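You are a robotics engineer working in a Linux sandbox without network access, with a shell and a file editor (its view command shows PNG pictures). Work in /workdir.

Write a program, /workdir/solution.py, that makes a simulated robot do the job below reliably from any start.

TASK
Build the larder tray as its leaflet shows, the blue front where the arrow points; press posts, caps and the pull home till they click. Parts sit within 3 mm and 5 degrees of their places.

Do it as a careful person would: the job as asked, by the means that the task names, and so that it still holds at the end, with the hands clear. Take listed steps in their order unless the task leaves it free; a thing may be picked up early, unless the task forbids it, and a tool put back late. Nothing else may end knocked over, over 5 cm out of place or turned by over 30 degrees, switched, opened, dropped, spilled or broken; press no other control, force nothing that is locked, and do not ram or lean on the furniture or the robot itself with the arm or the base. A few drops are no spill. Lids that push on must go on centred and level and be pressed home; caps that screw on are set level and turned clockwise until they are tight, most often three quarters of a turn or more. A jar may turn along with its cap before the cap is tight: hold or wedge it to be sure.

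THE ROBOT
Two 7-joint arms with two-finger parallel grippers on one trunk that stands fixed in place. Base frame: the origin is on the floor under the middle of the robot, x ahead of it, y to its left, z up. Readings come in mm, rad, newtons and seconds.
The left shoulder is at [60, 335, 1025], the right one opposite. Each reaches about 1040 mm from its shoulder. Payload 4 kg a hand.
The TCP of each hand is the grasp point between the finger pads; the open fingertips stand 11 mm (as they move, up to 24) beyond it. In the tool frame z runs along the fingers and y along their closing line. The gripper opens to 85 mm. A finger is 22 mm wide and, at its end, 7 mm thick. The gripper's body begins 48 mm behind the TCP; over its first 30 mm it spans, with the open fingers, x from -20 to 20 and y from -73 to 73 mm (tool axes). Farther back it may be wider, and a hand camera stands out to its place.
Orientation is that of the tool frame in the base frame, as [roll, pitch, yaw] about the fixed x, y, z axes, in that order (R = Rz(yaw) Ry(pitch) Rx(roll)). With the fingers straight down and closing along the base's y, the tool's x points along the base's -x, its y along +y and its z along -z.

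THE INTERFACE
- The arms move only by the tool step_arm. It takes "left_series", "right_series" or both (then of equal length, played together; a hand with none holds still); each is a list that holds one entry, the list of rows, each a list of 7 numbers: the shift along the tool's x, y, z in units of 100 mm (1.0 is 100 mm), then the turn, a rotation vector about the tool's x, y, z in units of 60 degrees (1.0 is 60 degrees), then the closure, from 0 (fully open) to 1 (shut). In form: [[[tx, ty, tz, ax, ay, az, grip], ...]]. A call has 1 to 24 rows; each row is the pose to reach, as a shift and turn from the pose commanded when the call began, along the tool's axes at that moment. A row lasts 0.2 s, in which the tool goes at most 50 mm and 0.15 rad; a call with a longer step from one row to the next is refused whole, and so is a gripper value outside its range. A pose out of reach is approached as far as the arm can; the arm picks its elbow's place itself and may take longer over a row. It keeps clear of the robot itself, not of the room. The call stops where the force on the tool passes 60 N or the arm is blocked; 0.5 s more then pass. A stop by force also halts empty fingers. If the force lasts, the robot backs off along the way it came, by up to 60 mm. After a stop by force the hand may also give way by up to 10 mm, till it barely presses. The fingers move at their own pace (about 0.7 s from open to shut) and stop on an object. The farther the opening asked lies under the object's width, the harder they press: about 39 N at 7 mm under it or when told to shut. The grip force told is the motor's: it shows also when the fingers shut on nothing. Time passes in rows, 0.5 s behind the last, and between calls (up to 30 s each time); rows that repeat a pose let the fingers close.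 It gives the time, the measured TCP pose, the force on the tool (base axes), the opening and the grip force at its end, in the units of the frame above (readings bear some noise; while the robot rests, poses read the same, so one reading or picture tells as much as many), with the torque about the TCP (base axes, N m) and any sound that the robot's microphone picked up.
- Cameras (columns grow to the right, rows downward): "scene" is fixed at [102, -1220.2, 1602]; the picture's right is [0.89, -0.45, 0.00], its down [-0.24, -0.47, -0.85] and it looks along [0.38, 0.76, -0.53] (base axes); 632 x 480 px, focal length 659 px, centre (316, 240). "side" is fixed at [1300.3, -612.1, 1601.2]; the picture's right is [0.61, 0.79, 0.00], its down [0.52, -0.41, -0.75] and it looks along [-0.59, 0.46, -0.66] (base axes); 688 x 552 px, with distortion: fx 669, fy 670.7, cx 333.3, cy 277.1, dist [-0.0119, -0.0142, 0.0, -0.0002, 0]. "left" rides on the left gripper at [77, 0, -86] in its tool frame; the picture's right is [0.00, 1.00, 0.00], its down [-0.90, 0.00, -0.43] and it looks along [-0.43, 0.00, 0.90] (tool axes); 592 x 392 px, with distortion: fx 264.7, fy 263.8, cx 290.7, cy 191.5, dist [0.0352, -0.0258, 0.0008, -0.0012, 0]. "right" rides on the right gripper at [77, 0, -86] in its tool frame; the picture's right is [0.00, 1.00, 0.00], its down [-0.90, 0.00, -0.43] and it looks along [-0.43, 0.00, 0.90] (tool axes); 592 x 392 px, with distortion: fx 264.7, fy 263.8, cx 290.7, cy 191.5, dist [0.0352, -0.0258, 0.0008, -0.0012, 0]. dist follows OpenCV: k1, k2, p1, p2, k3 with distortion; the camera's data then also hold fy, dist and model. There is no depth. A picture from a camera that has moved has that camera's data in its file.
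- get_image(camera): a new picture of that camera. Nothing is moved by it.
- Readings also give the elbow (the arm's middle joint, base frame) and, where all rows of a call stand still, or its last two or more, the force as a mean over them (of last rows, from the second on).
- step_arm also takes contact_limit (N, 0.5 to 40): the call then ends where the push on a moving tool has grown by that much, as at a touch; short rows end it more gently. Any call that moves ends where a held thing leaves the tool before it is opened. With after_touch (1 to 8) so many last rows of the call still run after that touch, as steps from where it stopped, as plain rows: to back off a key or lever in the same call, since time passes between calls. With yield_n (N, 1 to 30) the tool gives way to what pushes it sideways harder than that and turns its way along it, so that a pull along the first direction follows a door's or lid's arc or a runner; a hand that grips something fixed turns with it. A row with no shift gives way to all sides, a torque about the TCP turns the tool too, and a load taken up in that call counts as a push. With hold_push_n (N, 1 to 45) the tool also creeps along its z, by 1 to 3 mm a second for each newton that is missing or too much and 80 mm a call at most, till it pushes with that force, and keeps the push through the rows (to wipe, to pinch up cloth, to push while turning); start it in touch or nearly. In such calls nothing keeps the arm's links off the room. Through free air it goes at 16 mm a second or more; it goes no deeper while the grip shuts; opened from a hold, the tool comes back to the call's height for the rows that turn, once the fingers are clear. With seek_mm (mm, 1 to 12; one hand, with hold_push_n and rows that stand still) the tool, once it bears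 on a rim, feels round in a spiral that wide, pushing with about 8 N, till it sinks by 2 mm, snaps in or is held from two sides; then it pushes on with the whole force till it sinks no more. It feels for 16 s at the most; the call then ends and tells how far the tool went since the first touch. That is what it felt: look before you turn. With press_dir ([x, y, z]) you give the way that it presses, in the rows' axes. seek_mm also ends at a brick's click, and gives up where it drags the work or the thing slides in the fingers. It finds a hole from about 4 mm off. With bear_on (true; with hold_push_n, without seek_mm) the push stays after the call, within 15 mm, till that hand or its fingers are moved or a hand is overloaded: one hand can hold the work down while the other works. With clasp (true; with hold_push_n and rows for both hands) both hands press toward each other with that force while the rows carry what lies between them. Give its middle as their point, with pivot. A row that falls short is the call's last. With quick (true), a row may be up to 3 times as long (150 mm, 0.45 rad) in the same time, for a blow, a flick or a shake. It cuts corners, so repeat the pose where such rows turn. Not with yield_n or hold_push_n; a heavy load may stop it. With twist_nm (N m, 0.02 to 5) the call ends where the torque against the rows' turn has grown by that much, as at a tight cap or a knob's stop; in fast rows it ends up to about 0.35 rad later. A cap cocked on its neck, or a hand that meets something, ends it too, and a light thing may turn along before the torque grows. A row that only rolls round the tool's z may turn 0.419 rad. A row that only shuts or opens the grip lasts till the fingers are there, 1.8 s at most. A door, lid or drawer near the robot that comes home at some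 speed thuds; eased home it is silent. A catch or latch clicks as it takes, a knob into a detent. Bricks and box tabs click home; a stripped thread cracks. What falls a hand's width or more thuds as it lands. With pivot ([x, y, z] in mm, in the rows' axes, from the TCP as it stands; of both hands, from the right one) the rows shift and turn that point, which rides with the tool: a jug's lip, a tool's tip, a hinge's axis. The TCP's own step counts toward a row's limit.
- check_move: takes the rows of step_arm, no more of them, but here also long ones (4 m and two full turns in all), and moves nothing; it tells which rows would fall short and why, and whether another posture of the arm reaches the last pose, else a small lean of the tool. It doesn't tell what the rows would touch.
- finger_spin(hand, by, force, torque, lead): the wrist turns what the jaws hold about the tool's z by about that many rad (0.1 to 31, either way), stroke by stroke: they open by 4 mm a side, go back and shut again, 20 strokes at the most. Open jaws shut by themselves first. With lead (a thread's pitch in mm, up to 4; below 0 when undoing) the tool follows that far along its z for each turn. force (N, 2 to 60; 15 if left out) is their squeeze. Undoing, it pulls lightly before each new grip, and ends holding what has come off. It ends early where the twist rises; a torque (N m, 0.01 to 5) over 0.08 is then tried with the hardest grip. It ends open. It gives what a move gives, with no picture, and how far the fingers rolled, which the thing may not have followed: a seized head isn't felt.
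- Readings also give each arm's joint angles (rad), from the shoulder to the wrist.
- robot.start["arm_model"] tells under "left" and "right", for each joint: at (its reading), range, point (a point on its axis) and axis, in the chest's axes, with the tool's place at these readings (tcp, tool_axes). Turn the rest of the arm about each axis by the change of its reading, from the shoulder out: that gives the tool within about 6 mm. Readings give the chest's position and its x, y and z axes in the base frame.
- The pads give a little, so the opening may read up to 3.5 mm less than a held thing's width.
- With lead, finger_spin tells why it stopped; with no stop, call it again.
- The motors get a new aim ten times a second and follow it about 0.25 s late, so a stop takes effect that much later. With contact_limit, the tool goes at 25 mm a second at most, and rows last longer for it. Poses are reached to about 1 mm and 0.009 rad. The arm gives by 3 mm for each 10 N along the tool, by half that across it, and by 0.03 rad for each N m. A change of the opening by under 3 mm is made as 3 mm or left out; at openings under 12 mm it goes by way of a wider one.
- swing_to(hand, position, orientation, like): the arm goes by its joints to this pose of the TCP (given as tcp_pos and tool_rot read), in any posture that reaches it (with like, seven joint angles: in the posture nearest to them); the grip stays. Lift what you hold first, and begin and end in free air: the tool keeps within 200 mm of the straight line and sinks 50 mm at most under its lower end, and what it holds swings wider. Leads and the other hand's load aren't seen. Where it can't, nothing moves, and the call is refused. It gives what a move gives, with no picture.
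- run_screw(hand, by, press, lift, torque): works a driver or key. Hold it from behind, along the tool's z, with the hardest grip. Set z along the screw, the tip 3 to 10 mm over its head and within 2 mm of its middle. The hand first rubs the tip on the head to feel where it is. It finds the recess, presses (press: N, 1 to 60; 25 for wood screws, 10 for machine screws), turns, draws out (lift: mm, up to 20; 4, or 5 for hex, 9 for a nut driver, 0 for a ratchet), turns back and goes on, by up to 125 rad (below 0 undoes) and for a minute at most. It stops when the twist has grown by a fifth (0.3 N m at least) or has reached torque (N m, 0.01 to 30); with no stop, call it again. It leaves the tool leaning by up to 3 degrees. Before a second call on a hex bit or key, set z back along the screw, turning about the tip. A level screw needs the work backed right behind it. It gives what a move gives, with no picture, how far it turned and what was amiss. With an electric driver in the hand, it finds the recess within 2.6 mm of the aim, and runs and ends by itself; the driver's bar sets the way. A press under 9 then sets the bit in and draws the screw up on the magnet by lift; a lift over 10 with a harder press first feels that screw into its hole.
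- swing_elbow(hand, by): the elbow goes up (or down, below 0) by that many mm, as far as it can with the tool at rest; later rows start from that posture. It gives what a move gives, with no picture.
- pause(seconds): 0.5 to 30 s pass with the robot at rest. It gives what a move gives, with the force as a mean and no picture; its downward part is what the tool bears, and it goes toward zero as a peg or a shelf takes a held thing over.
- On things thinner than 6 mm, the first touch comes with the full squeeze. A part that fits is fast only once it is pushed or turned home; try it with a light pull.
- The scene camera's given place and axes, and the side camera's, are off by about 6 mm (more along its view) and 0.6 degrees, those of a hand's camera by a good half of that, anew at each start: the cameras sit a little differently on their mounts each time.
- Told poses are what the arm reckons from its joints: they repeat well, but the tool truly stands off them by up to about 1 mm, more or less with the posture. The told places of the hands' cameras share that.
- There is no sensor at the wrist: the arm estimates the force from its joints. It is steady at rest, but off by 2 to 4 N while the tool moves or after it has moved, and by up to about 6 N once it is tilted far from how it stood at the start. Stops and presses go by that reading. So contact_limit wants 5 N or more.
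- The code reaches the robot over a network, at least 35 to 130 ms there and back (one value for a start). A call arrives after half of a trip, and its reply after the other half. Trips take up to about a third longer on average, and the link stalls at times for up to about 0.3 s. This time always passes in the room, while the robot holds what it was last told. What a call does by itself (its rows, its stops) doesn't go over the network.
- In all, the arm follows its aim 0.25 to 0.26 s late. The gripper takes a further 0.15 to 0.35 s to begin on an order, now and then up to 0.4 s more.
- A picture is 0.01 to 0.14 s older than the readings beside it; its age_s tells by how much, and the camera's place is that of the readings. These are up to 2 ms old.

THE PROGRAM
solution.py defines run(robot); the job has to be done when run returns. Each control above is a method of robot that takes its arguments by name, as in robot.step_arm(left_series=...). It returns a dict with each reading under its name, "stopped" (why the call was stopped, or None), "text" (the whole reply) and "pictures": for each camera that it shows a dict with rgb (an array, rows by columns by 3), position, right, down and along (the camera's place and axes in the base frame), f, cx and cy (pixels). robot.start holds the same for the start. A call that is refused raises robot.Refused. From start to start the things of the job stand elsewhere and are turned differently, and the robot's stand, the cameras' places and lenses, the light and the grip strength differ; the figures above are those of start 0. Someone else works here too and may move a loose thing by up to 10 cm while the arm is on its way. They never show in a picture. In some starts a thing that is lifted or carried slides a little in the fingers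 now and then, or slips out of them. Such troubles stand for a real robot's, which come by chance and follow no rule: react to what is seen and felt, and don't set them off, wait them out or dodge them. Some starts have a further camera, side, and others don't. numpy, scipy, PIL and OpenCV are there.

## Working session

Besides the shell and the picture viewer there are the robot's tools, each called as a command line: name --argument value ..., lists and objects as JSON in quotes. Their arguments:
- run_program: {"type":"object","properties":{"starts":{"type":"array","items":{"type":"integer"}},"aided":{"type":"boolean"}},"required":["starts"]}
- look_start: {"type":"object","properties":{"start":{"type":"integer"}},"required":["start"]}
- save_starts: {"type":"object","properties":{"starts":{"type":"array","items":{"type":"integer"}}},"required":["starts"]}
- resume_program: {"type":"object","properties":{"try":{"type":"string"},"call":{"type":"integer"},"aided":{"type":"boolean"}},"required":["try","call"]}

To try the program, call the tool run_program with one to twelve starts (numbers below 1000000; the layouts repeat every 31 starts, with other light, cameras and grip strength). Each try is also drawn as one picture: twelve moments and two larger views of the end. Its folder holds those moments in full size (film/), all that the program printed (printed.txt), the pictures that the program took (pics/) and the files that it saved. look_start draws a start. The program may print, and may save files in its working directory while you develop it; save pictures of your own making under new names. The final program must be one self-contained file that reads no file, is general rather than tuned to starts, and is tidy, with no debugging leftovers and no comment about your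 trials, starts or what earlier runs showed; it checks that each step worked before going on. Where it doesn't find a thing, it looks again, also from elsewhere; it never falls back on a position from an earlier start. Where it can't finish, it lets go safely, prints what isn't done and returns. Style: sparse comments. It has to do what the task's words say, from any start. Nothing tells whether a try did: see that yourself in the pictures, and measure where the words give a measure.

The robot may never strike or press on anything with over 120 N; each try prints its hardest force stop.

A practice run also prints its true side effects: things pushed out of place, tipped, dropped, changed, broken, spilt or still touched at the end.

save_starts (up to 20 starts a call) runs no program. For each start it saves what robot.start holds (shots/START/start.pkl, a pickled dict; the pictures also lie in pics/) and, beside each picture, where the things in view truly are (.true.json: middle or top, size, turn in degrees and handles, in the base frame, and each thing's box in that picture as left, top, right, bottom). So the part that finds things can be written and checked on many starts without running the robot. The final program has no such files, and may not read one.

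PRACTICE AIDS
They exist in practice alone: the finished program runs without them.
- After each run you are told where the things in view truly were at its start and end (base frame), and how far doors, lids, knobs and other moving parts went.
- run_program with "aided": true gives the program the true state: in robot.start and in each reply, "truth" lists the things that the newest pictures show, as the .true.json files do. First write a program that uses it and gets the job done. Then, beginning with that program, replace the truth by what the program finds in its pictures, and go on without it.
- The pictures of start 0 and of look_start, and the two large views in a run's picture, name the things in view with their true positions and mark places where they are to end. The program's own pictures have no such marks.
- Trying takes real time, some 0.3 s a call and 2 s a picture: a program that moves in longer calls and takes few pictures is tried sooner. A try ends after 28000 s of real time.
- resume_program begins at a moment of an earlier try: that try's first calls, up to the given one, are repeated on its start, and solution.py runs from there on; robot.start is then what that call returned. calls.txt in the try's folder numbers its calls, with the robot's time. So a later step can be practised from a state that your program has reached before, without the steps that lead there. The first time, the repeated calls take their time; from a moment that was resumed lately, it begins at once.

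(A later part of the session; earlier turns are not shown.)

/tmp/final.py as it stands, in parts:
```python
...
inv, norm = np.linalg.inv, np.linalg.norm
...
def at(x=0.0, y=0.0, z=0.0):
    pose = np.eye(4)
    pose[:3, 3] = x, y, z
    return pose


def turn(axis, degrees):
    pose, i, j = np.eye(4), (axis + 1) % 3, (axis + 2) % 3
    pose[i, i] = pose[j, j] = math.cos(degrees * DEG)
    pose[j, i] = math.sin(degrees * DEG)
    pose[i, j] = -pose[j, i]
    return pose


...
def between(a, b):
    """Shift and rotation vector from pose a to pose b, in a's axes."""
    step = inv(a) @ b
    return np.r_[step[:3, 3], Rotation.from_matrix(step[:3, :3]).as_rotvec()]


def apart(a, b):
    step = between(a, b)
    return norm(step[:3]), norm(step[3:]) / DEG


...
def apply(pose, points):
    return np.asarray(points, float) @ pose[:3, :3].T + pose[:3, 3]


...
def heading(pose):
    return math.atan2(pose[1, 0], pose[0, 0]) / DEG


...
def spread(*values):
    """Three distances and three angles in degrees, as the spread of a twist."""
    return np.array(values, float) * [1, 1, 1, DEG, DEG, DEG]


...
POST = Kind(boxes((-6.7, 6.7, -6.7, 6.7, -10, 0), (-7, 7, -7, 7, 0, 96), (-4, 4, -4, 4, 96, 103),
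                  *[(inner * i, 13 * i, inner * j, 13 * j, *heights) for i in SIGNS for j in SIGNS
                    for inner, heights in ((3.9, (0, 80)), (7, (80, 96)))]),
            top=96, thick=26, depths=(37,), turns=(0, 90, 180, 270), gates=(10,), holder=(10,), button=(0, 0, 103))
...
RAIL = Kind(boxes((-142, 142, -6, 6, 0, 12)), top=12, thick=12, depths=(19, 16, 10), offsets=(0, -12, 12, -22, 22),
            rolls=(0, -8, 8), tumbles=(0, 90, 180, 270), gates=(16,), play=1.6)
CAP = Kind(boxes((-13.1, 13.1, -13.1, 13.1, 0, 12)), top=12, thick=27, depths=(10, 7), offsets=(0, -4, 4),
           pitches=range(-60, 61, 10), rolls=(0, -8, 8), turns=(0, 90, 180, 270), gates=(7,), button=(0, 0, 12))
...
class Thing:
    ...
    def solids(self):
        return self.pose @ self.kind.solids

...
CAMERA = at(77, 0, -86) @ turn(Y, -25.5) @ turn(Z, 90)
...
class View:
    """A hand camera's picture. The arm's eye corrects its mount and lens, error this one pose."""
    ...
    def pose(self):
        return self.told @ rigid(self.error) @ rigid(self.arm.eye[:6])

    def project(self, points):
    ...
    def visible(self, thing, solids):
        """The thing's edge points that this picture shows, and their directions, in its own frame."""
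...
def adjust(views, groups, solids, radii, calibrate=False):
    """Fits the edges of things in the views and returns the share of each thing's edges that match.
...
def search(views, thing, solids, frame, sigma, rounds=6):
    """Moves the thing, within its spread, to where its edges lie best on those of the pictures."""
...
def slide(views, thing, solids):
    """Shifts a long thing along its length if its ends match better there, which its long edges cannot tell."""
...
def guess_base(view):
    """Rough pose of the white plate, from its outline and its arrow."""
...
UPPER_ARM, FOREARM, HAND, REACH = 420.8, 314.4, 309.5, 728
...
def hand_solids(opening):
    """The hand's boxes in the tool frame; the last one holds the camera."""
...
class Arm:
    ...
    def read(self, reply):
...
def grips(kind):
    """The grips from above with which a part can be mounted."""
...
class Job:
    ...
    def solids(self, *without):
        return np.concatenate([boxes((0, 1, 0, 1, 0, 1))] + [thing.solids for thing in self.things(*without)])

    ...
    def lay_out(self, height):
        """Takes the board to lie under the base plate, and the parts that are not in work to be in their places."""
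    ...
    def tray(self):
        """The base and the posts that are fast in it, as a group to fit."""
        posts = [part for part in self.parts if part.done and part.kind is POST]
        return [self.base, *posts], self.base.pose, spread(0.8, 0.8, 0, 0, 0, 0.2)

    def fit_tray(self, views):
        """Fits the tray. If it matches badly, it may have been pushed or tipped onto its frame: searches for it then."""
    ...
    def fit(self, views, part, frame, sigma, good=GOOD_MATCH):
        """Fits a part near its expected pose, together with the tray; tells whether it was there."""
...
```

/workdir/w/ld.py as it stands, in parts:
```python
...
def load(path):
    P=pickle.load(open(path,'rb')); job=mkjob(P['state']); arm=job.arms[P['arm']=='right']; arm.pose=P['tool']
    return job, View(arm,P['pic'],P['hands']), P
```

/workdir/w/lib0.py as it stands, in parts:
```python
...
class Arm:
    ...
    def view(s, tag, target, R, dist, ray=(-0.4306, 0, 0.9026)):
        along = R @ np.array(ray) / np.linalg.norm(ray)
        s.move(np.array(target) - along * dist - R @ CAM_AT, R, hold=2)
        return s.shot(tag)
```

```bash
cd /workdir; cat > w/rp.py <<'E'
"""Views from a run folder's pics (final build, no states)."""
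import sys,json,glob,os,pickle,types
import numpy as np
src=''.join(open(f).read() for f in sorted(glob.glob('/workdir/w/src/[a-y]_*.py')))
exec(compile(src,'sol','exec'))
def mkjob():
    st=pickle.load(open(sorted(glob.glob('/workdir/shots/*/start.pkl'))[0],'rb'))
    return Job(types.SimpleNamespace(start=st))
def pics(run):
    return sorted((int(os.path.basename(f).split('_')[0]),os.path.basename(f).split('_')[1][:-5],f) for f in glob.glob(f'/workdir/runs/{run}/pics/*.json') if 'left' in f or 'right' in f)
def picture(f):
    d=json.load(open(f)); d['rgb']=cv2.imread(f[:-5]+'.png')[...,::-1]; return d
def tool_of(f):
    d=json.load(open(f)); C=np.eye(4); C[:3,:3]=Rotation.from_matrix(np.array([d['right'],d['down'],d['along']]).T).as_matrix(); C[:3,3]=d['position']
    return C@inv(CAMERA)
def views(job,entries,openings=(85,56,27,6)):
    out=[]
    for n,name,f in entries:
        arm=job.arms[name=='right']
        hands=[tool_of(f)@hand_solids(o)[:-1] for o in openings]
        hands+=[tool_of(g)@hand_solids(o) for m,other,g in entries if other!=name for o in openings]
        out.append(View(arm,picture(f),np.concatenate(hands)))
    return out
def calib(job,P):
    first=[p for p in P if p[0]>0][:9]
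    vs=[views(job,[p],(85,))[0] for p in first]
    job.base.pose=guess_base(vs[0])
    search(vs[:1], job.base, job.solids(job.base), job.base.pose, spread(5, 5, 12, 0, 0, 2))
    adjust(vs[:1], [([job.base], job.base.pose, spread(9, 9, 20, 0, 0, 3))], job.solids, (5, 3, 2))
    job.lay_out(job.base.pose[Z,3])
    s=adjust(vs, [([job.base], job.base.pose, spread(9, 9, 9, 0, 0, 1))], job.solids, (12, 9, 7, 5, 3, 2, 1.5), calibrate=True)[job.base]
    job.lay_out(job.base.pose[Z,3])
    return s
def groups(P):
    out=[]
    for p in P:
        if out and p[0]==out[-1][-1][0]+1 and len(out[-1])==1 and p[1]=='right': out[-1].append(p)
        else: out.append([p])
    return out
def draw(view,things,solids,scale=2):
    im=cv2.resize(np.ascontiguousarray(view.image[...,::-1]).astype(np.uint8),None,fx=scale,fy=scale,interpolation=cv2.INTER_CUBIC)
    for t in things:
        pts,_=view.visible(t,solids(t))
        for u,v in view.project(apply(t.pose,pts)) if len(pts) else []:
            cv2.circle(im,(int((u+.5)*scale),int((v+.5)*scale)),1,(0,0,255),-1)
    return im
E
cat > w/t61.py <<'E'
exec(open('/workdir/w/rp.py').read())
job=mkjob(); P=pics(sys.argv[1]); print([p[:2] for p in P[:14]])
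print(calib(job,P), job.base.pose[:3,3].round(2), heading(job.base.pose))
for p in job.parts[:-1]:
    p.done=True
job.lay_out(job.base.pose[Z,3]); job.parts[-1].pose=None
b0=job.base.pose
for g in groups([p for p in P if int(sys.argv[2])<=p[0]<=int(sys.argv[3])]):
    vs=views(job,g)
    s=adjust(vs,[job.tray()],job.solids,(4,2))
    print(g[0][0],len(g),job.base.pose[:3,3].round(2),round(heading(job.base.pose),2),{k.name:round(v,2) for k,v in s.items()},[sum(len(v.visible(t,job.solids(t))[0]) for v in vs) for t in s])
E
OMP_NUM_THREADS=1 python w/t61.py 040_start2018 1240 1470
```

```text
[(0, 'left'), (0, 'right'), (9, 'left'), (13, 'left'), (16, 'left'), (20, 'left'), (23, 'left'), (29, 'right'), (33, 'right'), (36, 'right'), (40, 'right'), (47, 'right'), (51, 'right'), (54, 'right')]
0.9925571504518873 [715.19  70.06 766.6 ] 0.0771052165098089
1240 2 [716.58  69.85 766.6 ] 0.29 {'base': np.float64(0.88), 'post 1': np.float64(0.46), 'post 2': np.float64(0.65), 'post 3': np.float64(0.29), 'post 4': np.float64(0.4)} [145, 68, 10, 7, 40]
1243 2 [716.24  69.73 766.6 ] 0.17 {'base': np.float64(0.94), 'post 1': np.float64(0.38), 'post 2': 0.0, 'post 3': np.float64(0.33), 'post 4': np.float64(0.63)} [162, 68, 0, 7, 82]
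1248 2 [715.76  69.88 766.6 ] 0.25 {'base': np.float64(0.92), 'post 1': np.float64(0.38), 'post 2': 0.0, 'post 3': np.float64(0.33), 'post 4': np.float64(0.55)} [114, 85, 0, 12, 64]
1253 2 [716.14  69.65 766.6 ] 0.13 {'base': np.float64(0.88), 'post 1': np.float64(0.4), 'post 2': np.float64(0.42), 'post 3': np.float64(0.42), 'post 4': np.float64(0.63)} [223, 67, 27, 14, 80]
1268 1 [716.33  68.89 766.6 ] 0.05 {'base': np.float64(0.53), 'post 1': np.float64(0.1), 'post 2': np.float64(0.29), 'post 3': np.float64(0.43), 'post 4': np.float64(0.14)} [52, 13, 74, 21, 108]
1283 2 [715.56  68.   766.6 ] 0.0 {'base': np.float64(0.0), 'post 1': np.float64(0.91), 'post 2': 0.0, 'post 3': np.float64(0.81), 'post 4': 0.0} [1, 90, 0, 61, 0]
1286 2 [715.14  67.49 766.6 ] -0.06 {'base': np.float64(0.0), 'post 1': np.float64(0.88), 'post 2': 0.0, 'post 3': np.float64(0.86), 'post 4': 0.0} [1, 91, 0, 63, 0]
1291 2 [714.86  67.51 766.6 ] -0.14 {'base': np.float64(0.0), 'post 1': np.float64(0.89), 'post 2': 0.0, 'post 3': np.float64(0.73), 'post 4': np.float64(0.17)} [1, 87, 0, 63, 2]
1296 2 [714.68  67.63 766.6 ] -0.22 {'base': np.float64(0.0), 'post 1': np.float64(0.9), 'post 2': 0.0, 'post 3': np.float64(0.75), 'post 4': np.float64(0.29)} [1, 87, 0, 61, 4]
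1299 2 [714.57  67.69 766.6 ] -0.29 {'base': np.float64(0.0), 'post 1': np.float64(0.88), 'post 2': 0.0, 'post 3': np.float64(0.76), 'post 4': np.float64(0.5)} [1, 87, 0, 61, 6]
1304 2 [714.46  67.77 766.6 ] -0.32 {'base': np.float64(0.0), 'post 1': np.float64(0.9), 'post 2': 0.0, 'post 3': np.float64(0.76), 'post 4': np.float64(0.55)} [1, 87, 0, 61, 6]
1307 2 [714.41  67.77 766.6 ] -0.33 {'base': np.float64(0.0), 'post 1': np.float64(0.91), 'post 2': 0.0, 'post 3': np.float64(0.77), 'post 4': np.float64(0.58)} [1, 87, 0, 61, 8]
1310 2 [714.32  67.74 766.6 ] -0.32 {'base': np.float64(0.0), 'post 1': np.float64(0.88), 'post 2': 0.0, 'post 3': np.float64(0.83), 'post 4': np.float64(0.55)} [1, 87, 0, 60, 6]
1315 2 [714.31  67.78 766.6 ] -0.33 {'base': np.float64(0.0), 'post 1': np.float64(0.91), 'post 2': 0.0, 'post 3': np.float64(0.78), 'post 4': np.float64(0.55)} [1, 87, 0, 60, 6]
1318 2 [714.36  67.76 766.6 ] -0.36 {'base': np.float64(0.0), 'post 1': np.float64(0.91), 'post 2': 0.0, 'post 3': np.float64(0.82), 'post 4': np.float64(0.67)} [1, 87, 0, 61, 10]
1323 2 [714.3   67.77 766.6 ] -0.34 {'base': np.float64(0.0), 'post 1': np.float64(0.88), 'post 2': 0.0, 'post 3': np.float64(0.79), 'post 4': np.float64(0.58)} [1, 87, 0, 61, 7]
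1326 2 [714.3  67.8 766.6] -0.33 {'base': np.float64(0.0), 'post 1': np.float64(0.89), 'post 2': 0.0, 'post 3': np.float64(0.79), 'post 4': np.float64(0.71)} [1, 87, 0, 60, 16]
1331 2 [714.42  67.73 766.6 ] -0.3 {'base': np.float64(0.0), 'post 1': np.float64(0.84), 'post 2': 0.0, 'post 3': np.float64(0.89), 'post 4': 0.0} [1, 94, 0, 61, 0]
1337 1 [715.1   67.94 766.6 ] -0.22 {'base': np.float64(0.25), 'post 1': np.float64(0.81), 'post 2': np.float64(0.63), 'post 3': np.float64(0.78), 'post 4': np.float64(0.85)} [52, 103, 25, 72, 37]
1340 1 [714.42  67.41 766.6 ] -0.31 {'base': np.float64(0.52), 'post 1': np.float64(0.77), 'post 2': np.float64(0.0), 'post 3': np.float64(0.77), 'post 4': 0.0} [126, 103, 1, 22, 0]
1343 1 [715.83  67.71 766.6 ] -1.25 {'base': np.float64(0.49), 'post 1': np.float64(0.15), 'post 2': 0.0, 'post 3': np.float64(0.53), 'post 4': np.float64(0.06)} [108, 17, 0, 15, 12]
1351 1 [716.24  68.15 766.6 ] -0.39 {'base': np.float64(0.0), 'post 1': np.float64(0.86), 'post 2': np.float64(0.75), 'post 3': np.float64(0.38), 'post 4': np.float64(0.69)} [38, 102, 54, 16, 61]
1354 1 [717.48  69.83 766.6 ] -0.09 {'base': np.float64(0.88), 'post 1': np.float64(0.5), 'post 2': 0.0, 'post 3': np.float64(0.29), 'post 4': 0.0} [43, 58, 0, 3, 0]
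1357 1 [716.88  69.75 766.6 ] 0.12 {'base': np.float64(0.63), 'post 1': np.float64(0.7), 'post 2': 0.0, 'post 3': np.float64(0.0), 'post 4': np.float64(0.78)} [138, 33, 0, 3, 55]
1379 1 [716.01  68.43 766.6 ] -0.14 {'base': np.float64(0.42), 'post 1': np.float64(0.88), 'post 2': np.float64(0.72), 'post 3': np.float64(0.81), 'post 4': np.float64(0.73)} [43, 102, 13, 82, 58]
1382 1 [715.    67.31 766.6 ] -0.26 {'base': np.float64(0.54), 'post 1': np.float64(0.78), 'post 2': np.float64(0.0), 'post 3': np.float64(0.68), 'post 4': 0.0} [116, 83, 1, 13, 0]
1385 1 [716.89  68.04 766.6 ] -0.98 {'base': np.float64(0.87), 'post 1': np.float64(0.15), 'post 2': 0.0, 'post 3': np.float64(0.53), 'post 4': np.float64(0.56)} [127, 23, 0, 17, 12]
1391 1 [716.43  68.14 766.6 ] -0.27 {'base': np.float64(0.0), 'post 1': np.float64(0.85), 'post 2': np.float64(0.84), 'post 3': np.float64(0.42), 'post 4': np.float64(0.79)} [38, 102, 38, 12, 59]
1394 1 [717.24  69.75 766.6 ] -0.1 {'base': np.float64(0.83), 'post 1': np.float64(0.51), 'post 2': 0.0, 'post 3': np.float64(0.29), 'post 4': 0.0} [45, 58, 0, 1, 0]
1397 1 [717.85  70.67 766.6 ] 0.13 {'base': np.float64(0.92), 'post 1': np.float64(0.29), 'post 2': 0.0, 'post 3': np.float64(0.58), 'post 4': 0.0} [138, 4, 0, 4, 0]
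1418 1 [716.77  69.72 766.6 ] 0.07 {'base': np.float64(0.49), 'post 1': np.float64(0.87), 'post 2': np.float64(0.7), 'post 3': np.float64(0.09), 'post 4': np.float64(0.71)} [41, 104, 44, 4, 69]
1422 1 [717.03  69.87 766.6 ] 0.11 {'base': np.float64(0.17), 'post 1': np.float64(0.66), 'post 2': np.float64(0.71), 'post 3': 0.0, 'post 4': 0.0} [1, 75, 21, 0, 0]
1425 1 [717.39  70.15 766.6 ] 0.12 {'base': np.float64(0.75), 'post 1': 0.0, 'post 2': 0.0, 'post 3': np.float64(0.47), 'post 4': np.float64(0.82)} [148, 0, 0, 15, 32]
1428 1 [716.49  69.35 766.6 ] 0.0 {'base': np.float64(0.47), 'post 1': np.float64(0.68), 'post 2': np.float64(0.83), 'post 3': np.float64(0.4), 'post 4': np.float64(0.61)} [59, 102, 32, 4, 67]
1431 1 [717.3   70.77 766.6 ] 0.08 {'base': np.float64(0.9), 'post 1': np.float64(0.74), 'post 2': 0.0, 'post 3': np.float64(0.38), 'post 4': 0.0} [85, 41, 0, 4, 0]
1434 1 [716.9   70.88 766.6 ] -0.21 {'base': np.float64(0.35), 'post 1': np.float64(0.46), 'post 2': np.float64(0.1), 'post 3': np.float64(0.14), 'post 4': np.float64(0.82)} [71, 124, 61, 1, 32]
1440 1 [716.13  70.18 766.6 ] 0.01 {'base': np.float64(0.73), 'post 1': np.float64(0.65), 'post 2': 0.0, 'post 3': np.float64(0.65), 'post 4': 0.0} [121, 72, 0, 66, 0]
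1452 2 [715.84  69.83 766.6 ] -0.13 {'base': np.float64(0.75), 'post 1': np.float64(0.69), 'post 2': 0.0, 'post 3': np.float64(0.57), 'post 4': 0.0} [82, 139, 0, 94, 0]
1457 2 [715.95  69.94 766.6 ] -0.12 {'base': np.float64(0.7), 'post 1': np.float64(0.71), 'post 2': 0.0, 'post 3': np.float64(0.62), 'post 4': 0.0} [88, 137, 0, 95, 0]
1462 2 [715.96  70.06 766.6 ] -0.06 {'base': np.float64(0.7), 'post 1': np.float64(0.7), 'post 2': 0.0, 'post 3': np.float64(0.58), 'post 4': 0.0} [82, 134, 0, 94, 0]
```

```bash
cd /workdir; cat > w/t62.py <<'E'
exec(open('/workdir/w/rp.py').read())
job=mkjob(); P=pics('040_start2018'); calib(job,P)
for p in job.parts[:-1]: p.done=True
job.parts[-1].pose=None
ims=[]
for n,pose in ((1310,at(714.3,67.75,766.6)@turn(Z,-.32)),(1310,at(717.8,70.6,766.6)@turn(Z,.1))):
    job.base.pose=pose; job.lay_out(766.6)
    g=[p for p in P if p[0] in (n,n+1)]
    vs=views(job,g)
    th=[job.base]+[p for p in job.parts if p.kind in (POST,CAP)]
    im=draw(vs[0],th,job.solids,5)[550:1400,750:2300]
    ims.append(im)
cv2.imwrite('/tmp/a.png',np.vstack(ims))
E
OMP_NUM_THREADS=1 python w/t62.py
```

```text
(no output)
```

View /tmp/a.png

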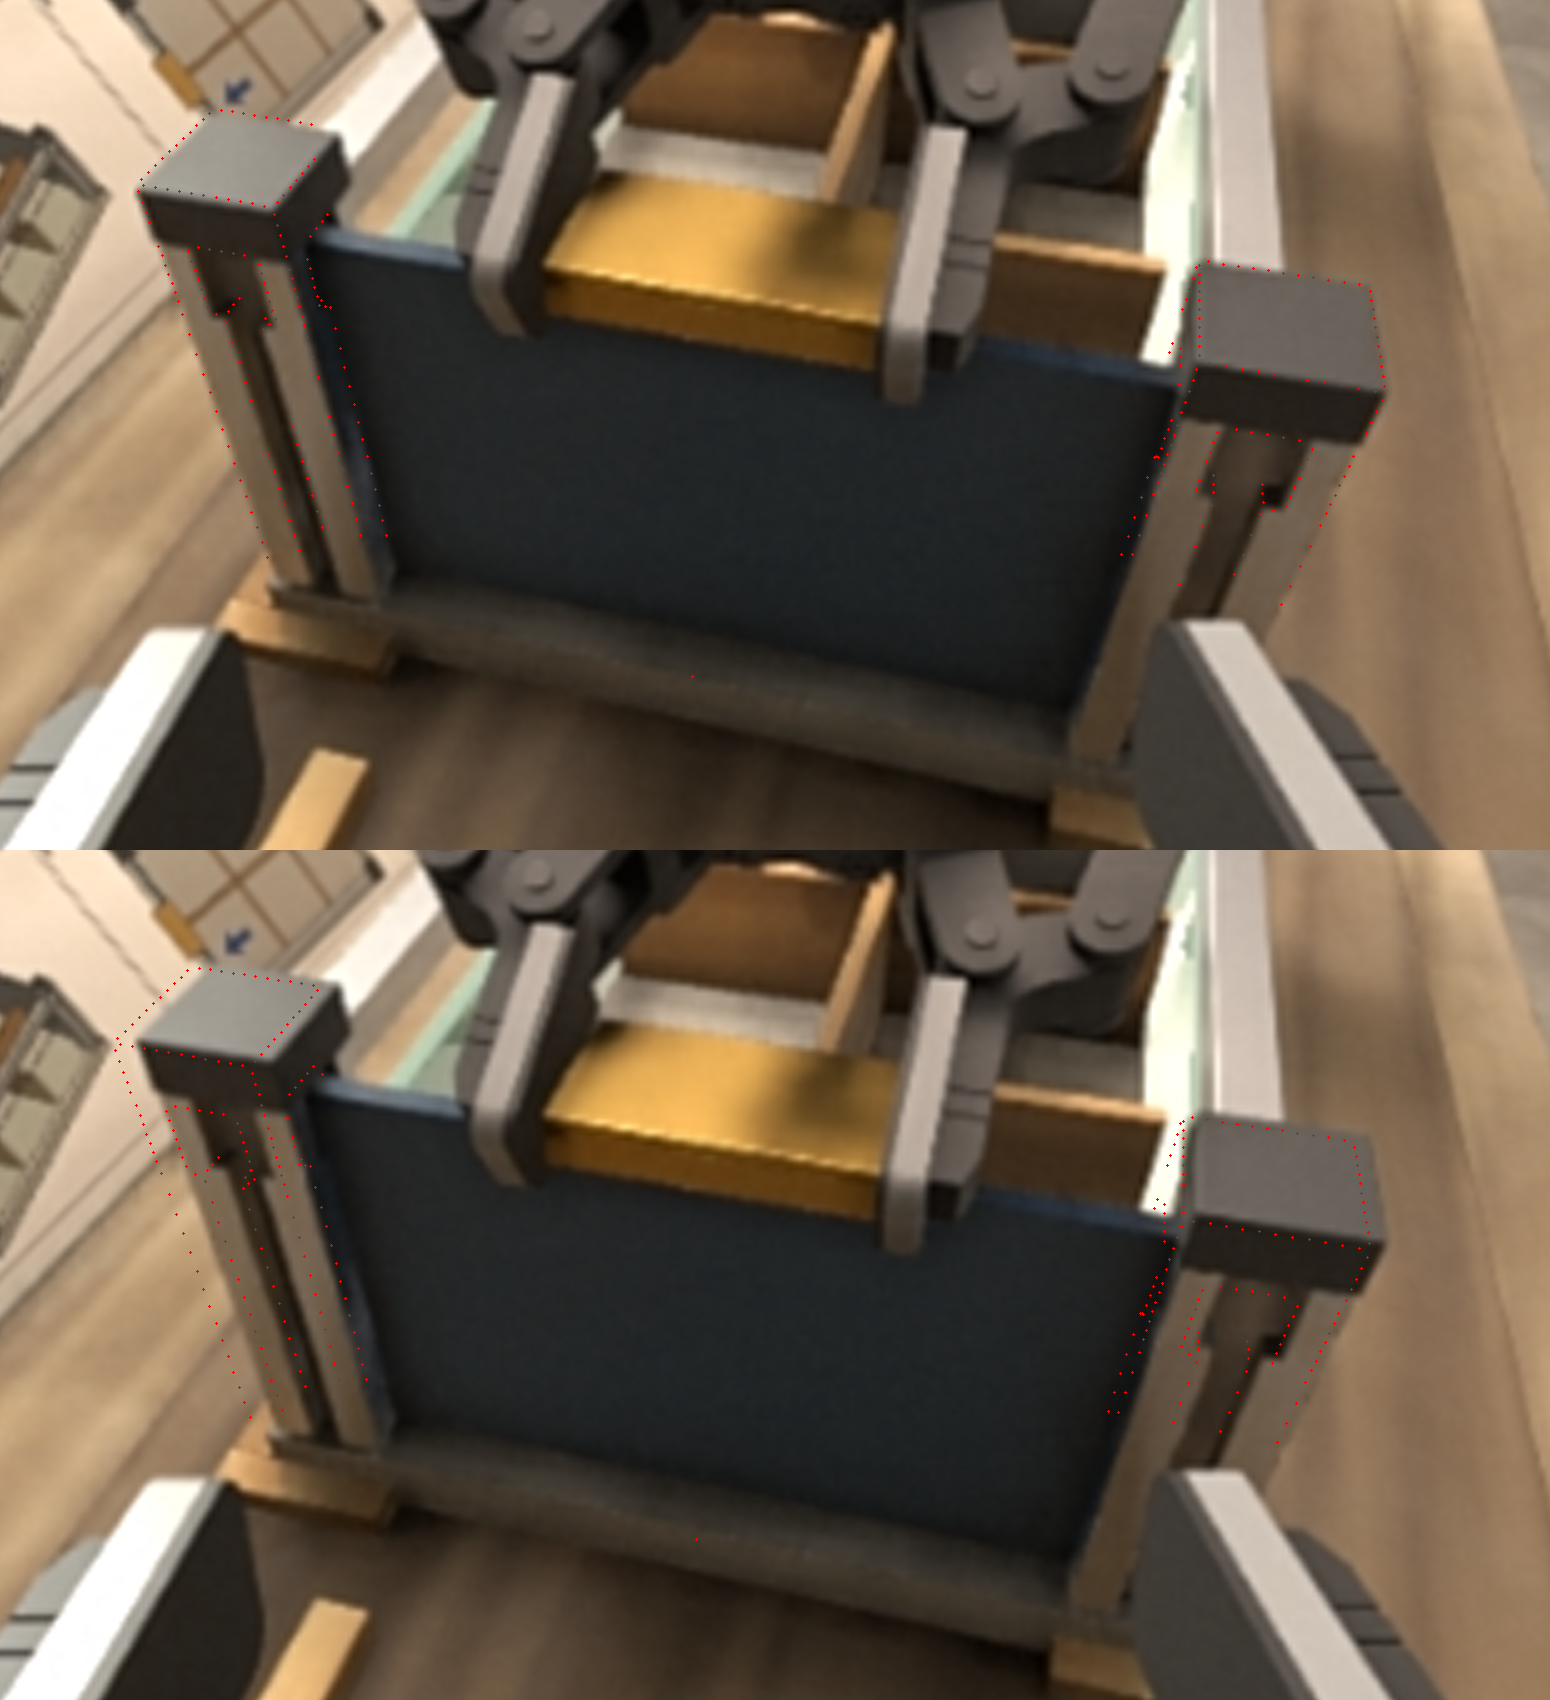

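```bash
cd /workdir; cat > w/t63.py <<'E'
exec(open('/workdir/w/rp.py').read())
P=pics(sys.argv[1]); last=None
for g in groups([p for p in P if int(sys.argv[2])<=p[0]<=int(sys.argv[3])]):
    s=' | '.join(f'{name[0]} {tool_of(f)[:3,3].round(0).astype(int).tolist()}' for n,name,f in g)
    t=np.concatenate([tool_of(f)[:3,3] for _,_,f in g])
    if last is None or len(last)!=len(t) or abs(last-t).max()>25: print(g[0][0],s)
    else: print('.',end='')
    last=t
E
OMP_NUM_THREADS=1 python w/t63.py 040_start2018 560 1060
```

```text
561 l [717, 29, 936] | r [713, -81, 972]
.................636 l [737, -199, 871] | r [762, -296, 877]
.651 r [702, -405, 953]
654 r [701, -188, 953]
657 r [640, -274, 953]
665 r [717, -273, 867]
668 r [744, -339, 888]
671 r [744, -265, 877]
675 r [740, -298, 909]
687 l [660, 15, 934] | r [691, -81, 973]
690 r [691, -80, 973]
694 l [660, 15, 934] | r [691, -80, 952]
.703 l [660, 15, 934] | r [691, -80, 910]
715 r [759, -350, 909]
727 l [660, 313, 935] | r [709, 219, 971]
..741 l [660, 313, 935] | r [707, 220, 909]
751 l [686, 333, 841]
764 l [803, 77, 895]
766 l [803, 77, 894] | r [698, 42, 904]
769 l [768, 85, 893] | r [698, 42, 904]
..787 l [676, 46, 951]
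790 l [757, 194, 945]
793 l [716, -11, 959]
796 l [722, 20, 924]
800 l [750, 147, 906]
803 l [687, 96, 892]
810 r [752, 61, 895]
821 l [729, 176, 948]
824 l [668, 17, 945]
827 l [707, -12, 958]
830 l [730, 23, 922]
833 l [757, 150, 905]
836 l [695, 98, 892]
842 r [735, 61, 878]
852 l [734, 174, 950]
855 l [673, 17, 946]
858 l [713, -13, 959]
863 l [729, 22, 923]
866 l [756, 149, 905]
869 l [694, 96, 892]
877 r [752, 39, 894]
886 l [734, 175, 950]
889 l [673, 18, 945]
892 l [712, -13, 958]
895 l [729, 19, 925]
898 l [756, 146, 906]
901 l [694, 94, 894]
912 r [732, 35, 875]
924 l [655, 265, 1015] | r [645, 161, 960]
934 l [626, 155, 1050] | r [592, 42, 990]
944 l [669, 99, 1043] | r [630, -15, 990]
955 l [626, 132, 1061] | r [612, 0, 1015]
965 l [654, 190, 1088] | r [692, 58, 1021]
975 l [660, 209, 1061] | r [685, 62, 1019]
990 r [617, -329, 954]
993 r [617, -549, 952]
996 r [556, -462, 953]
1002 r [687, -413, 843]
1005 r [687, -547, 844]
1008 r [748, -440, 870]
1012 r [733, -473, 828]
1024 l [590, -31, 1075] | r [618, -136, 1022]
1034 l [660, 55, 1078] | r [665, -40, 1003]
1049 l [805, 102, 897] | r [699, 71, 903]
.1059 l [797, 103, 918] | r [699, 71, 903]
```

```bash
cd /workdir; cat > w/sheet2.py <<'E'
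import sys,glob,os,cv2,numpy as np
run,out,cols,scale=sys.argv[1],sys.argv[2],int(sys.argv[3]),float(sys.argv[4])
ims=[]
for n in sys.argv[5:]:
    f=glob.glob(f'/workdir/runs/{run}/pics/{int(n):03d}_*.png')[0]
    im=cv2.resize(cv2.imread(f),(int(592*scale),int(392*scale)),interpolation=cv2.INTER_AREA); cv2.putText(im,os.path.basename(f)[:-4],(5,16),0,0.5,(0,255,255),2); ims.append(im)
while len(ims)%cols: ims.append(np.zeros_like(ims[0]))
cv2.imwrite(out,np.vstack([np.hstack(ims[i:i+cols]) for i in range(0,len(ims),cols)]))
E
python w/sheet2.py 040_start2018 /tmp/a.png 3 0.9 561 562 636 637 687 688 766 767 787 800 810 833
```

```text
(no output)
```

View /tmp/a.png

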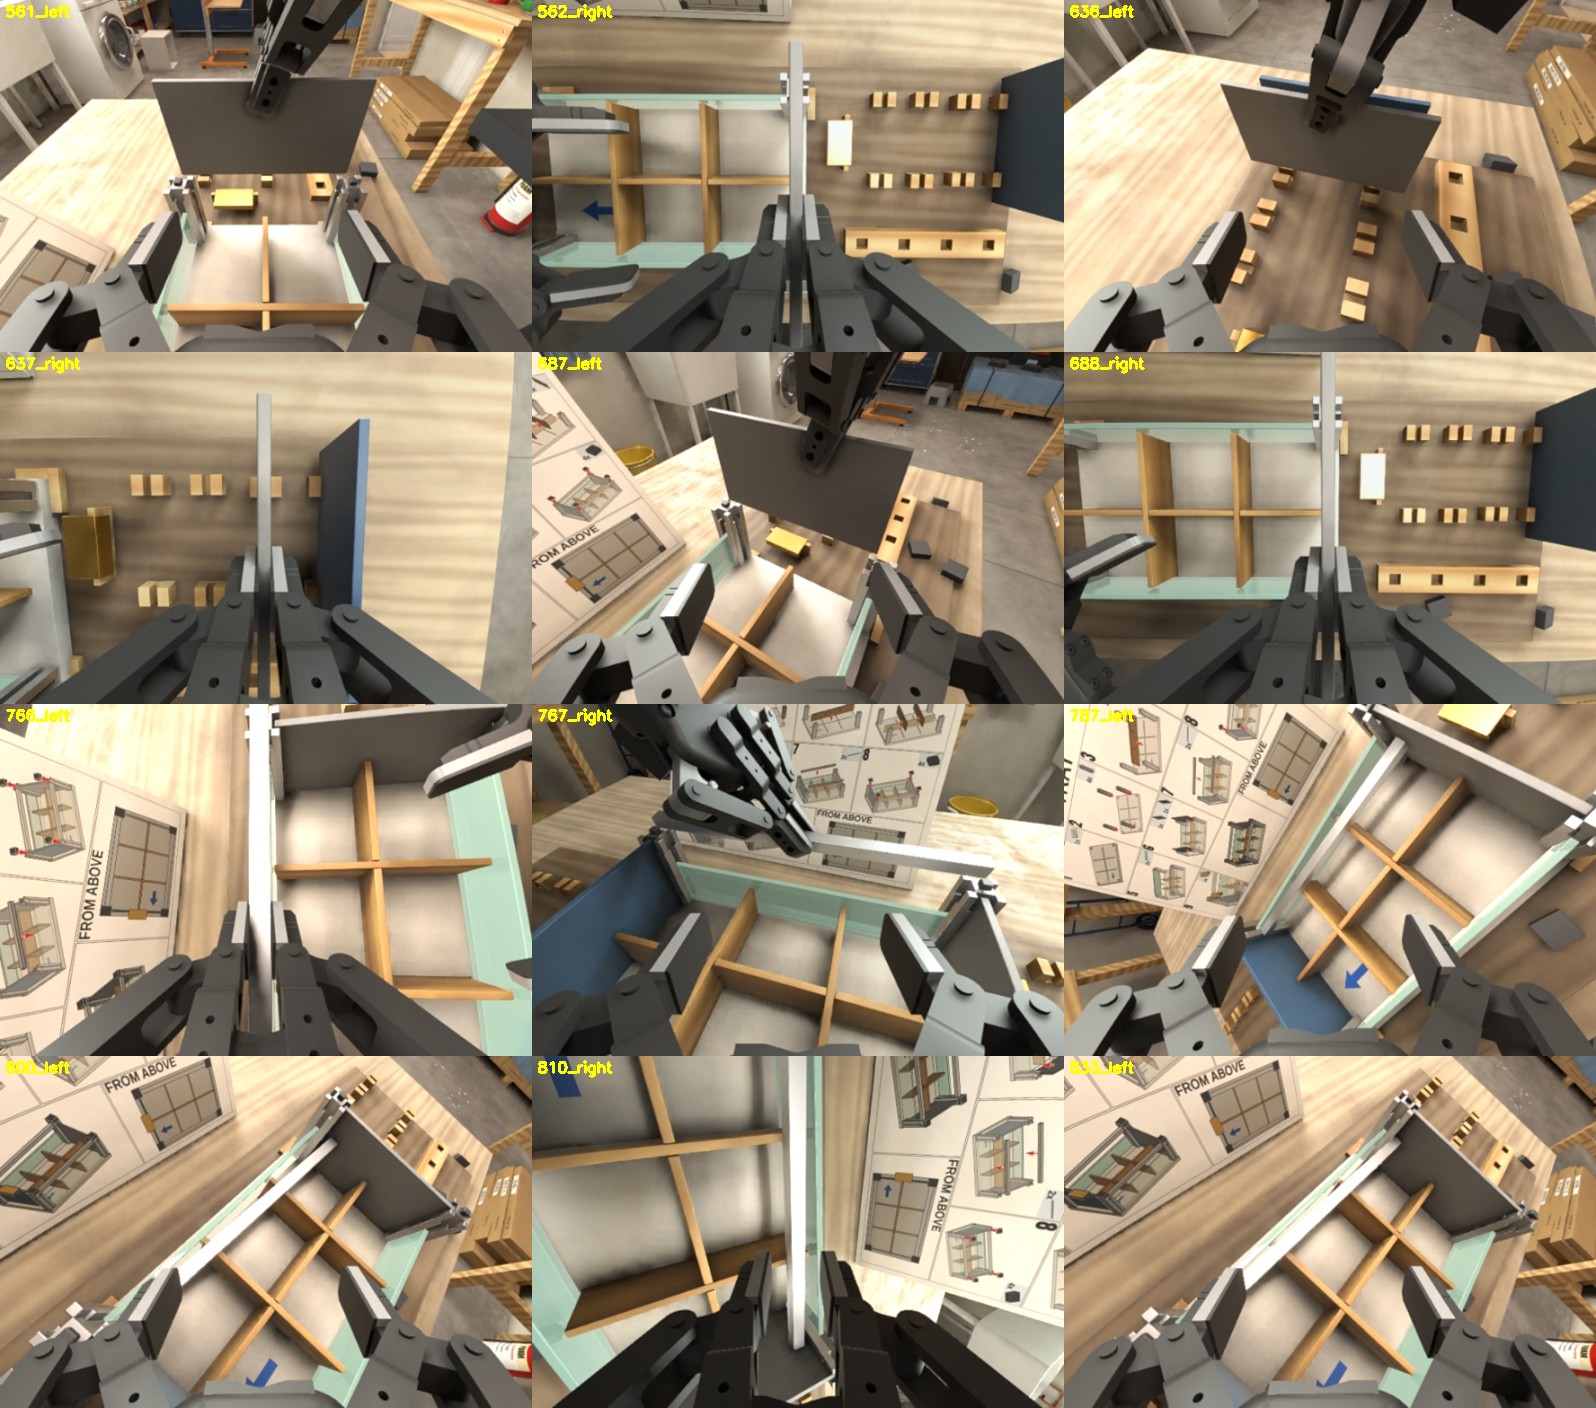

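```bash
cd /workdir; cat > w/t64.py <<'E'
exec(open('/workdir/w/rp.py').read())
P=pics(sys.argv[1])
for g in groups([p for p in P if int(sys.argv[2])<=p[0]<=int(sys.argv[3])]):
    print(g[0][0],' | '.join(f"{name[0]} {tool_of(f)[:3,3].round(1).tolist()} z{tool_of(f)[:3,2].round(2).tolist()} s{norm(tool_of(f)[:3,3]-HAND*tool_of(f)[:3,2]-[60,335 if name=='left' else -335,1025]):.0f}" for n,name,f in g))
E
OMP_NUM_THREADS=1 python w/t64.py 040_start2018 555 632; OMP_NUM_THREADS=1 python w/t64.py 040_start2018 750 786
```

```text
561 l [716.7, 29.2, 935.8] z[0.0, -0.95, -0.31] s656 | r [712.6, -81.3, 972.3] z[0.34, 0.0, -0.94] s649
564 l [716.7, 29.6, 936.1] z[0.0, -0.95, -0.31] s656 | r [715.0, -79.6, 971.3] z[0.34, 0.01, -0.94] s651
569 l [716.5, 29.7, 936.2] z[0.0, -0.95, -0.31] s655 | r [714.7, -78.9, 956.6] z[0.35, 0.01, -0.94] s642
574 l [716.4, 29.7, 936.2] z[0.0, -0.95, -0.31] s655 | r [715.6, -79.3, 957.0] z[0.34, 0.0, -0.94] s646
577 l [716.5, 29.7, 936.2] z[0.0, -0.95, -0.31] s655 | r [715.5, -79.0, 957.2] z[0.34, 0.0, -0.94] s646
582 l [716.5, 29.7, 936.2] z[0.0, -0.95, -0.31] s655 | r [715.6, -79.5, 957.1] z[0.34, 0.01, -0.94] s645
586 l [716.5, 29.7, 936.2] z[0.0, -0.95, -0.31] s655 | r [715.8, -78.9, 956.9] z[0.34, 0.01, -0.94] s645
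589 l [716.7, 29.7, 936.1] z[0.0, -0.95, -0.31] s656 | r [716.2, -79.4, 960.8] z[0.33, 0.01, -0.94] s649
593 l [716.4, 29.7, 936.2] z[0.0, -0.95, -0.31] s655 | r [715.9, -79.3, 957.2] z[0.34, 0.01, -0.94] s646
596 l [716.5, 29.7, 936.2] z[0.0, -0.95, -0.31] s655 | r [716.2, -79.9, 957.1] z[0.34, 0.01, -0.94] s646
601 l [716.4, 29.7, 936.2] z[0.0, -0.95, -0.31] s655 | r [716.4, -79.3, 957.1] z[0.34, 0.0, -0.94] s648
604 l [716.5, 29.7, 936.2] z[0.0, -0.95, -0.31] s655 | r [716.2, -77.9, 957.0] z[0.34, 0.01, -0.94] s647
609 l [716.5, 29.7, 936.2] z[0.0, -0.95, -0.31] s655 | r [716.5, -78.1, 957.0] z[0.33, 0.0, -0.94] s649
612 l [716.5, 29.7, 936.2] z[0.0, -0.95, -0.31] s655 | r [716.4, -77.1, 957.0] z[0.33, 0.01, -0.94] s648
617 l [716.5, 29.7, 936.1] z[0.0, -0.95, -0.31] s655 | r [716.4, -78.4, 957.1] z[0.33, 0.01, -0.94] s649
621 l [716.4, 29.8, 936.2] z[0.0, -0.95, -0.31] s655 | r [716.6, -77.3, 957.3] z[0.33, 0.01, -0.94] s651
626 l [716.4, 29.7, 936.2] z[0.0, -0.95, -0.31] s655 | r [717.0, -78.8, 957.6] z[0.33, -0.0, -0.95] s652
629 l [716.5, 29.6, 936.2] z[0.0, -0.95, -0.31] s655 | r [716.7, -78.7, 957.0] z[0.33, 0.01, -0.94] s650
751 l [686.1, 333.5, 840.9] z[0.57, 0.0, -0.82] s454
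764 l [802.8, 76.8, 894.6] z[0.1, -0.58, -0.81] s727
766 l [802.7, 76.7, 894.3] z[0.1, -0.58, -0.81] s727 | r [697.9, 41.7, 904.2] z[0.92, 0.25, -0.31] s463
769 l [767.7, 84.9, 892.5] z[-0.03, -0.56, -0.83] s730 | r [697.9, 41.7, 904.1] z[0.92, 0.25, -0.31] s463
772 l [765.8, 78.9, 891.2] z[-0.03, -0.57, -0.82] s729 | r [697.9, 41.8, 904.1] z[0.92, 0.25, -0.31] s463
777 l [762.1, 78.6, 870.7] z[-0.05, -0.57, -0.82] s729 | r [697.9, 41.8, 904.2] z[0.92, 0.25, -0.31] s463
```

```bash
cd /workdir; cat > w/t65.py <<'E'
exec(open('/workdir/w/rp.py').read())
job=mkjob(); P=pics('040_start2018'); calib(job,P)
def setup(name):
    k=[p.name for p in job.parts].index(name)
    for i,p in enumerate(job.parts): p.done=i<k
    job.handled=None; job.lay_out(766.6); return job.parts[k]
def vv(n,holder,width):
    g=[p for p in P if p[0] in (n,n+1)]
    hands=np.concatenate([tool_of(f)@hand_solids(width if name==holder else 85)[:-1] for _,name,f in g])
    return [View(job.arms[name=='right'],picture(f),hands) for _,name,f in g], [tool_of(f) for _,name,f in g if name==holder][0]
ims=[]
part=setup('back panel')
for n in (561,564,569,574,589,626):
    vs,T=vv(n,'right',6)
    if n==561: hold=inv(T)@at(z=110)@job.base.pose@part.seat; hold[1,3]=0
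    part.pose=T@hold
    play=T@at(z=12), spread(2.5, 0.6, 2.5, 0.5, 2, 0.4)
    job.fit(vs,part,*play); sl=slide(vs,part,job.solids(part))
    if sl: job.fit(vs,part,*play)
    hold=inv(T)@part.pose
    s=adjust(vs,[([part],part.pose,spread(.01,.01,.01,.01,.01,.01))],job.solids,(1.5,))[part]
    print(n,sl,round(s,2),job.base.pose[:3,3].round(1),(between(job.base.pose@part.seat,part.pose)/spread(1,1,1,1,1,1)).round(1))
    if n in(569,626): ims.append(draw(vs[0],[part]+job.parts[:4],job.solids,4)[250:1000,550:1850])
cv2.imwrite('/tmp/a.png',np.vstack(ims))
part=setup('rail 1'); ims=[]
vs,T=vv(766,'left',12)
for _ in range(4): job.fit_tray(vs)
print(job.base.pose[:3,3])
best=None
for g in grips(RAIL):
  for a in (0,180):
    pose=T@inv(g.pose); d=apart(pose,at(z=30)@job.base.pose@part.seat@turn(Z,a))
    if best is None or sum(d)<best[0]: best=sum(d),g,pose,d,a
print(best[3],best[1].roll)
seat=job.base.pose@part.seat@turn(Z,best[4])
play=T@at(z=12), spread(2.5, 0.6, 2.5, 0.5, 2, 0.4)
for widen in (1,3,7):
    part.pose=best[2]
    search(vs, part, job.solids(part), play[0], play[1]*widen, 3+3*widen)
    s=adjust(vs,[job.tray(),([part],play[0],play[1]*widen)],job.solids,(2.5,2,1.5))[part]
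    print(widen,round(s,2),(between(best[2],part.pose)/spread(1,1,1,1,1,1)).round(1))
    if widen!=3: ims.append(np.hstack([draw(vs[0],[part],job.solids,3)[:800,700:1050],draw(vs[1],[part],job.solids,3)[:800,300:1700]]))
cv2.imwrite('/tmp/b.png',np.vstack(ims))
E
OMP_NUM_THREADS=1 python w/t65.py
```

```text
561 False 0.83 [715.1  69.6 766.6] [ -2.7  -2.5 110.7  -0.4   0.2   0.6]
564 False 0.82 [715.   69.6 766.6] [ 1.000e-01 -1.000e-01  1.095e+02  2.000e-01  2.000e-01  0.000e+00]
569 False 0.76 [715.1  69.7 766.6] [ 0.1  1.1 94.9  0.2 -0.7  0.3]
574 False 0.81 [715.1  69.7 766.6] [ 0.1  0.2 95.5 -0.3 -0.3 -0.4]
589 False 0.81 [715.3  69.6 766.6] [ 0.1  0.4 98.6 -0.2  0.1  0.2]
626 False 0.79 [715.6  69.5 766.6] [ 0.6  0.4 95.5 -0.3 -0.  -0.8]
[715.67620804  70.69817689 766.60494932]
(np.float64(2.5309510862210183), np.float64(6.836828902951413)) 0
1 0.86 [-0.4  1.7 -0.2  0.6 -0.5 -0. ]
3 0.88 [-0.4  1.9 -0.2  1.3 -0.5 -0. ]
7 0.88 [-0.4  2.  -0.1  1.8 -0.5 -0.1]
```

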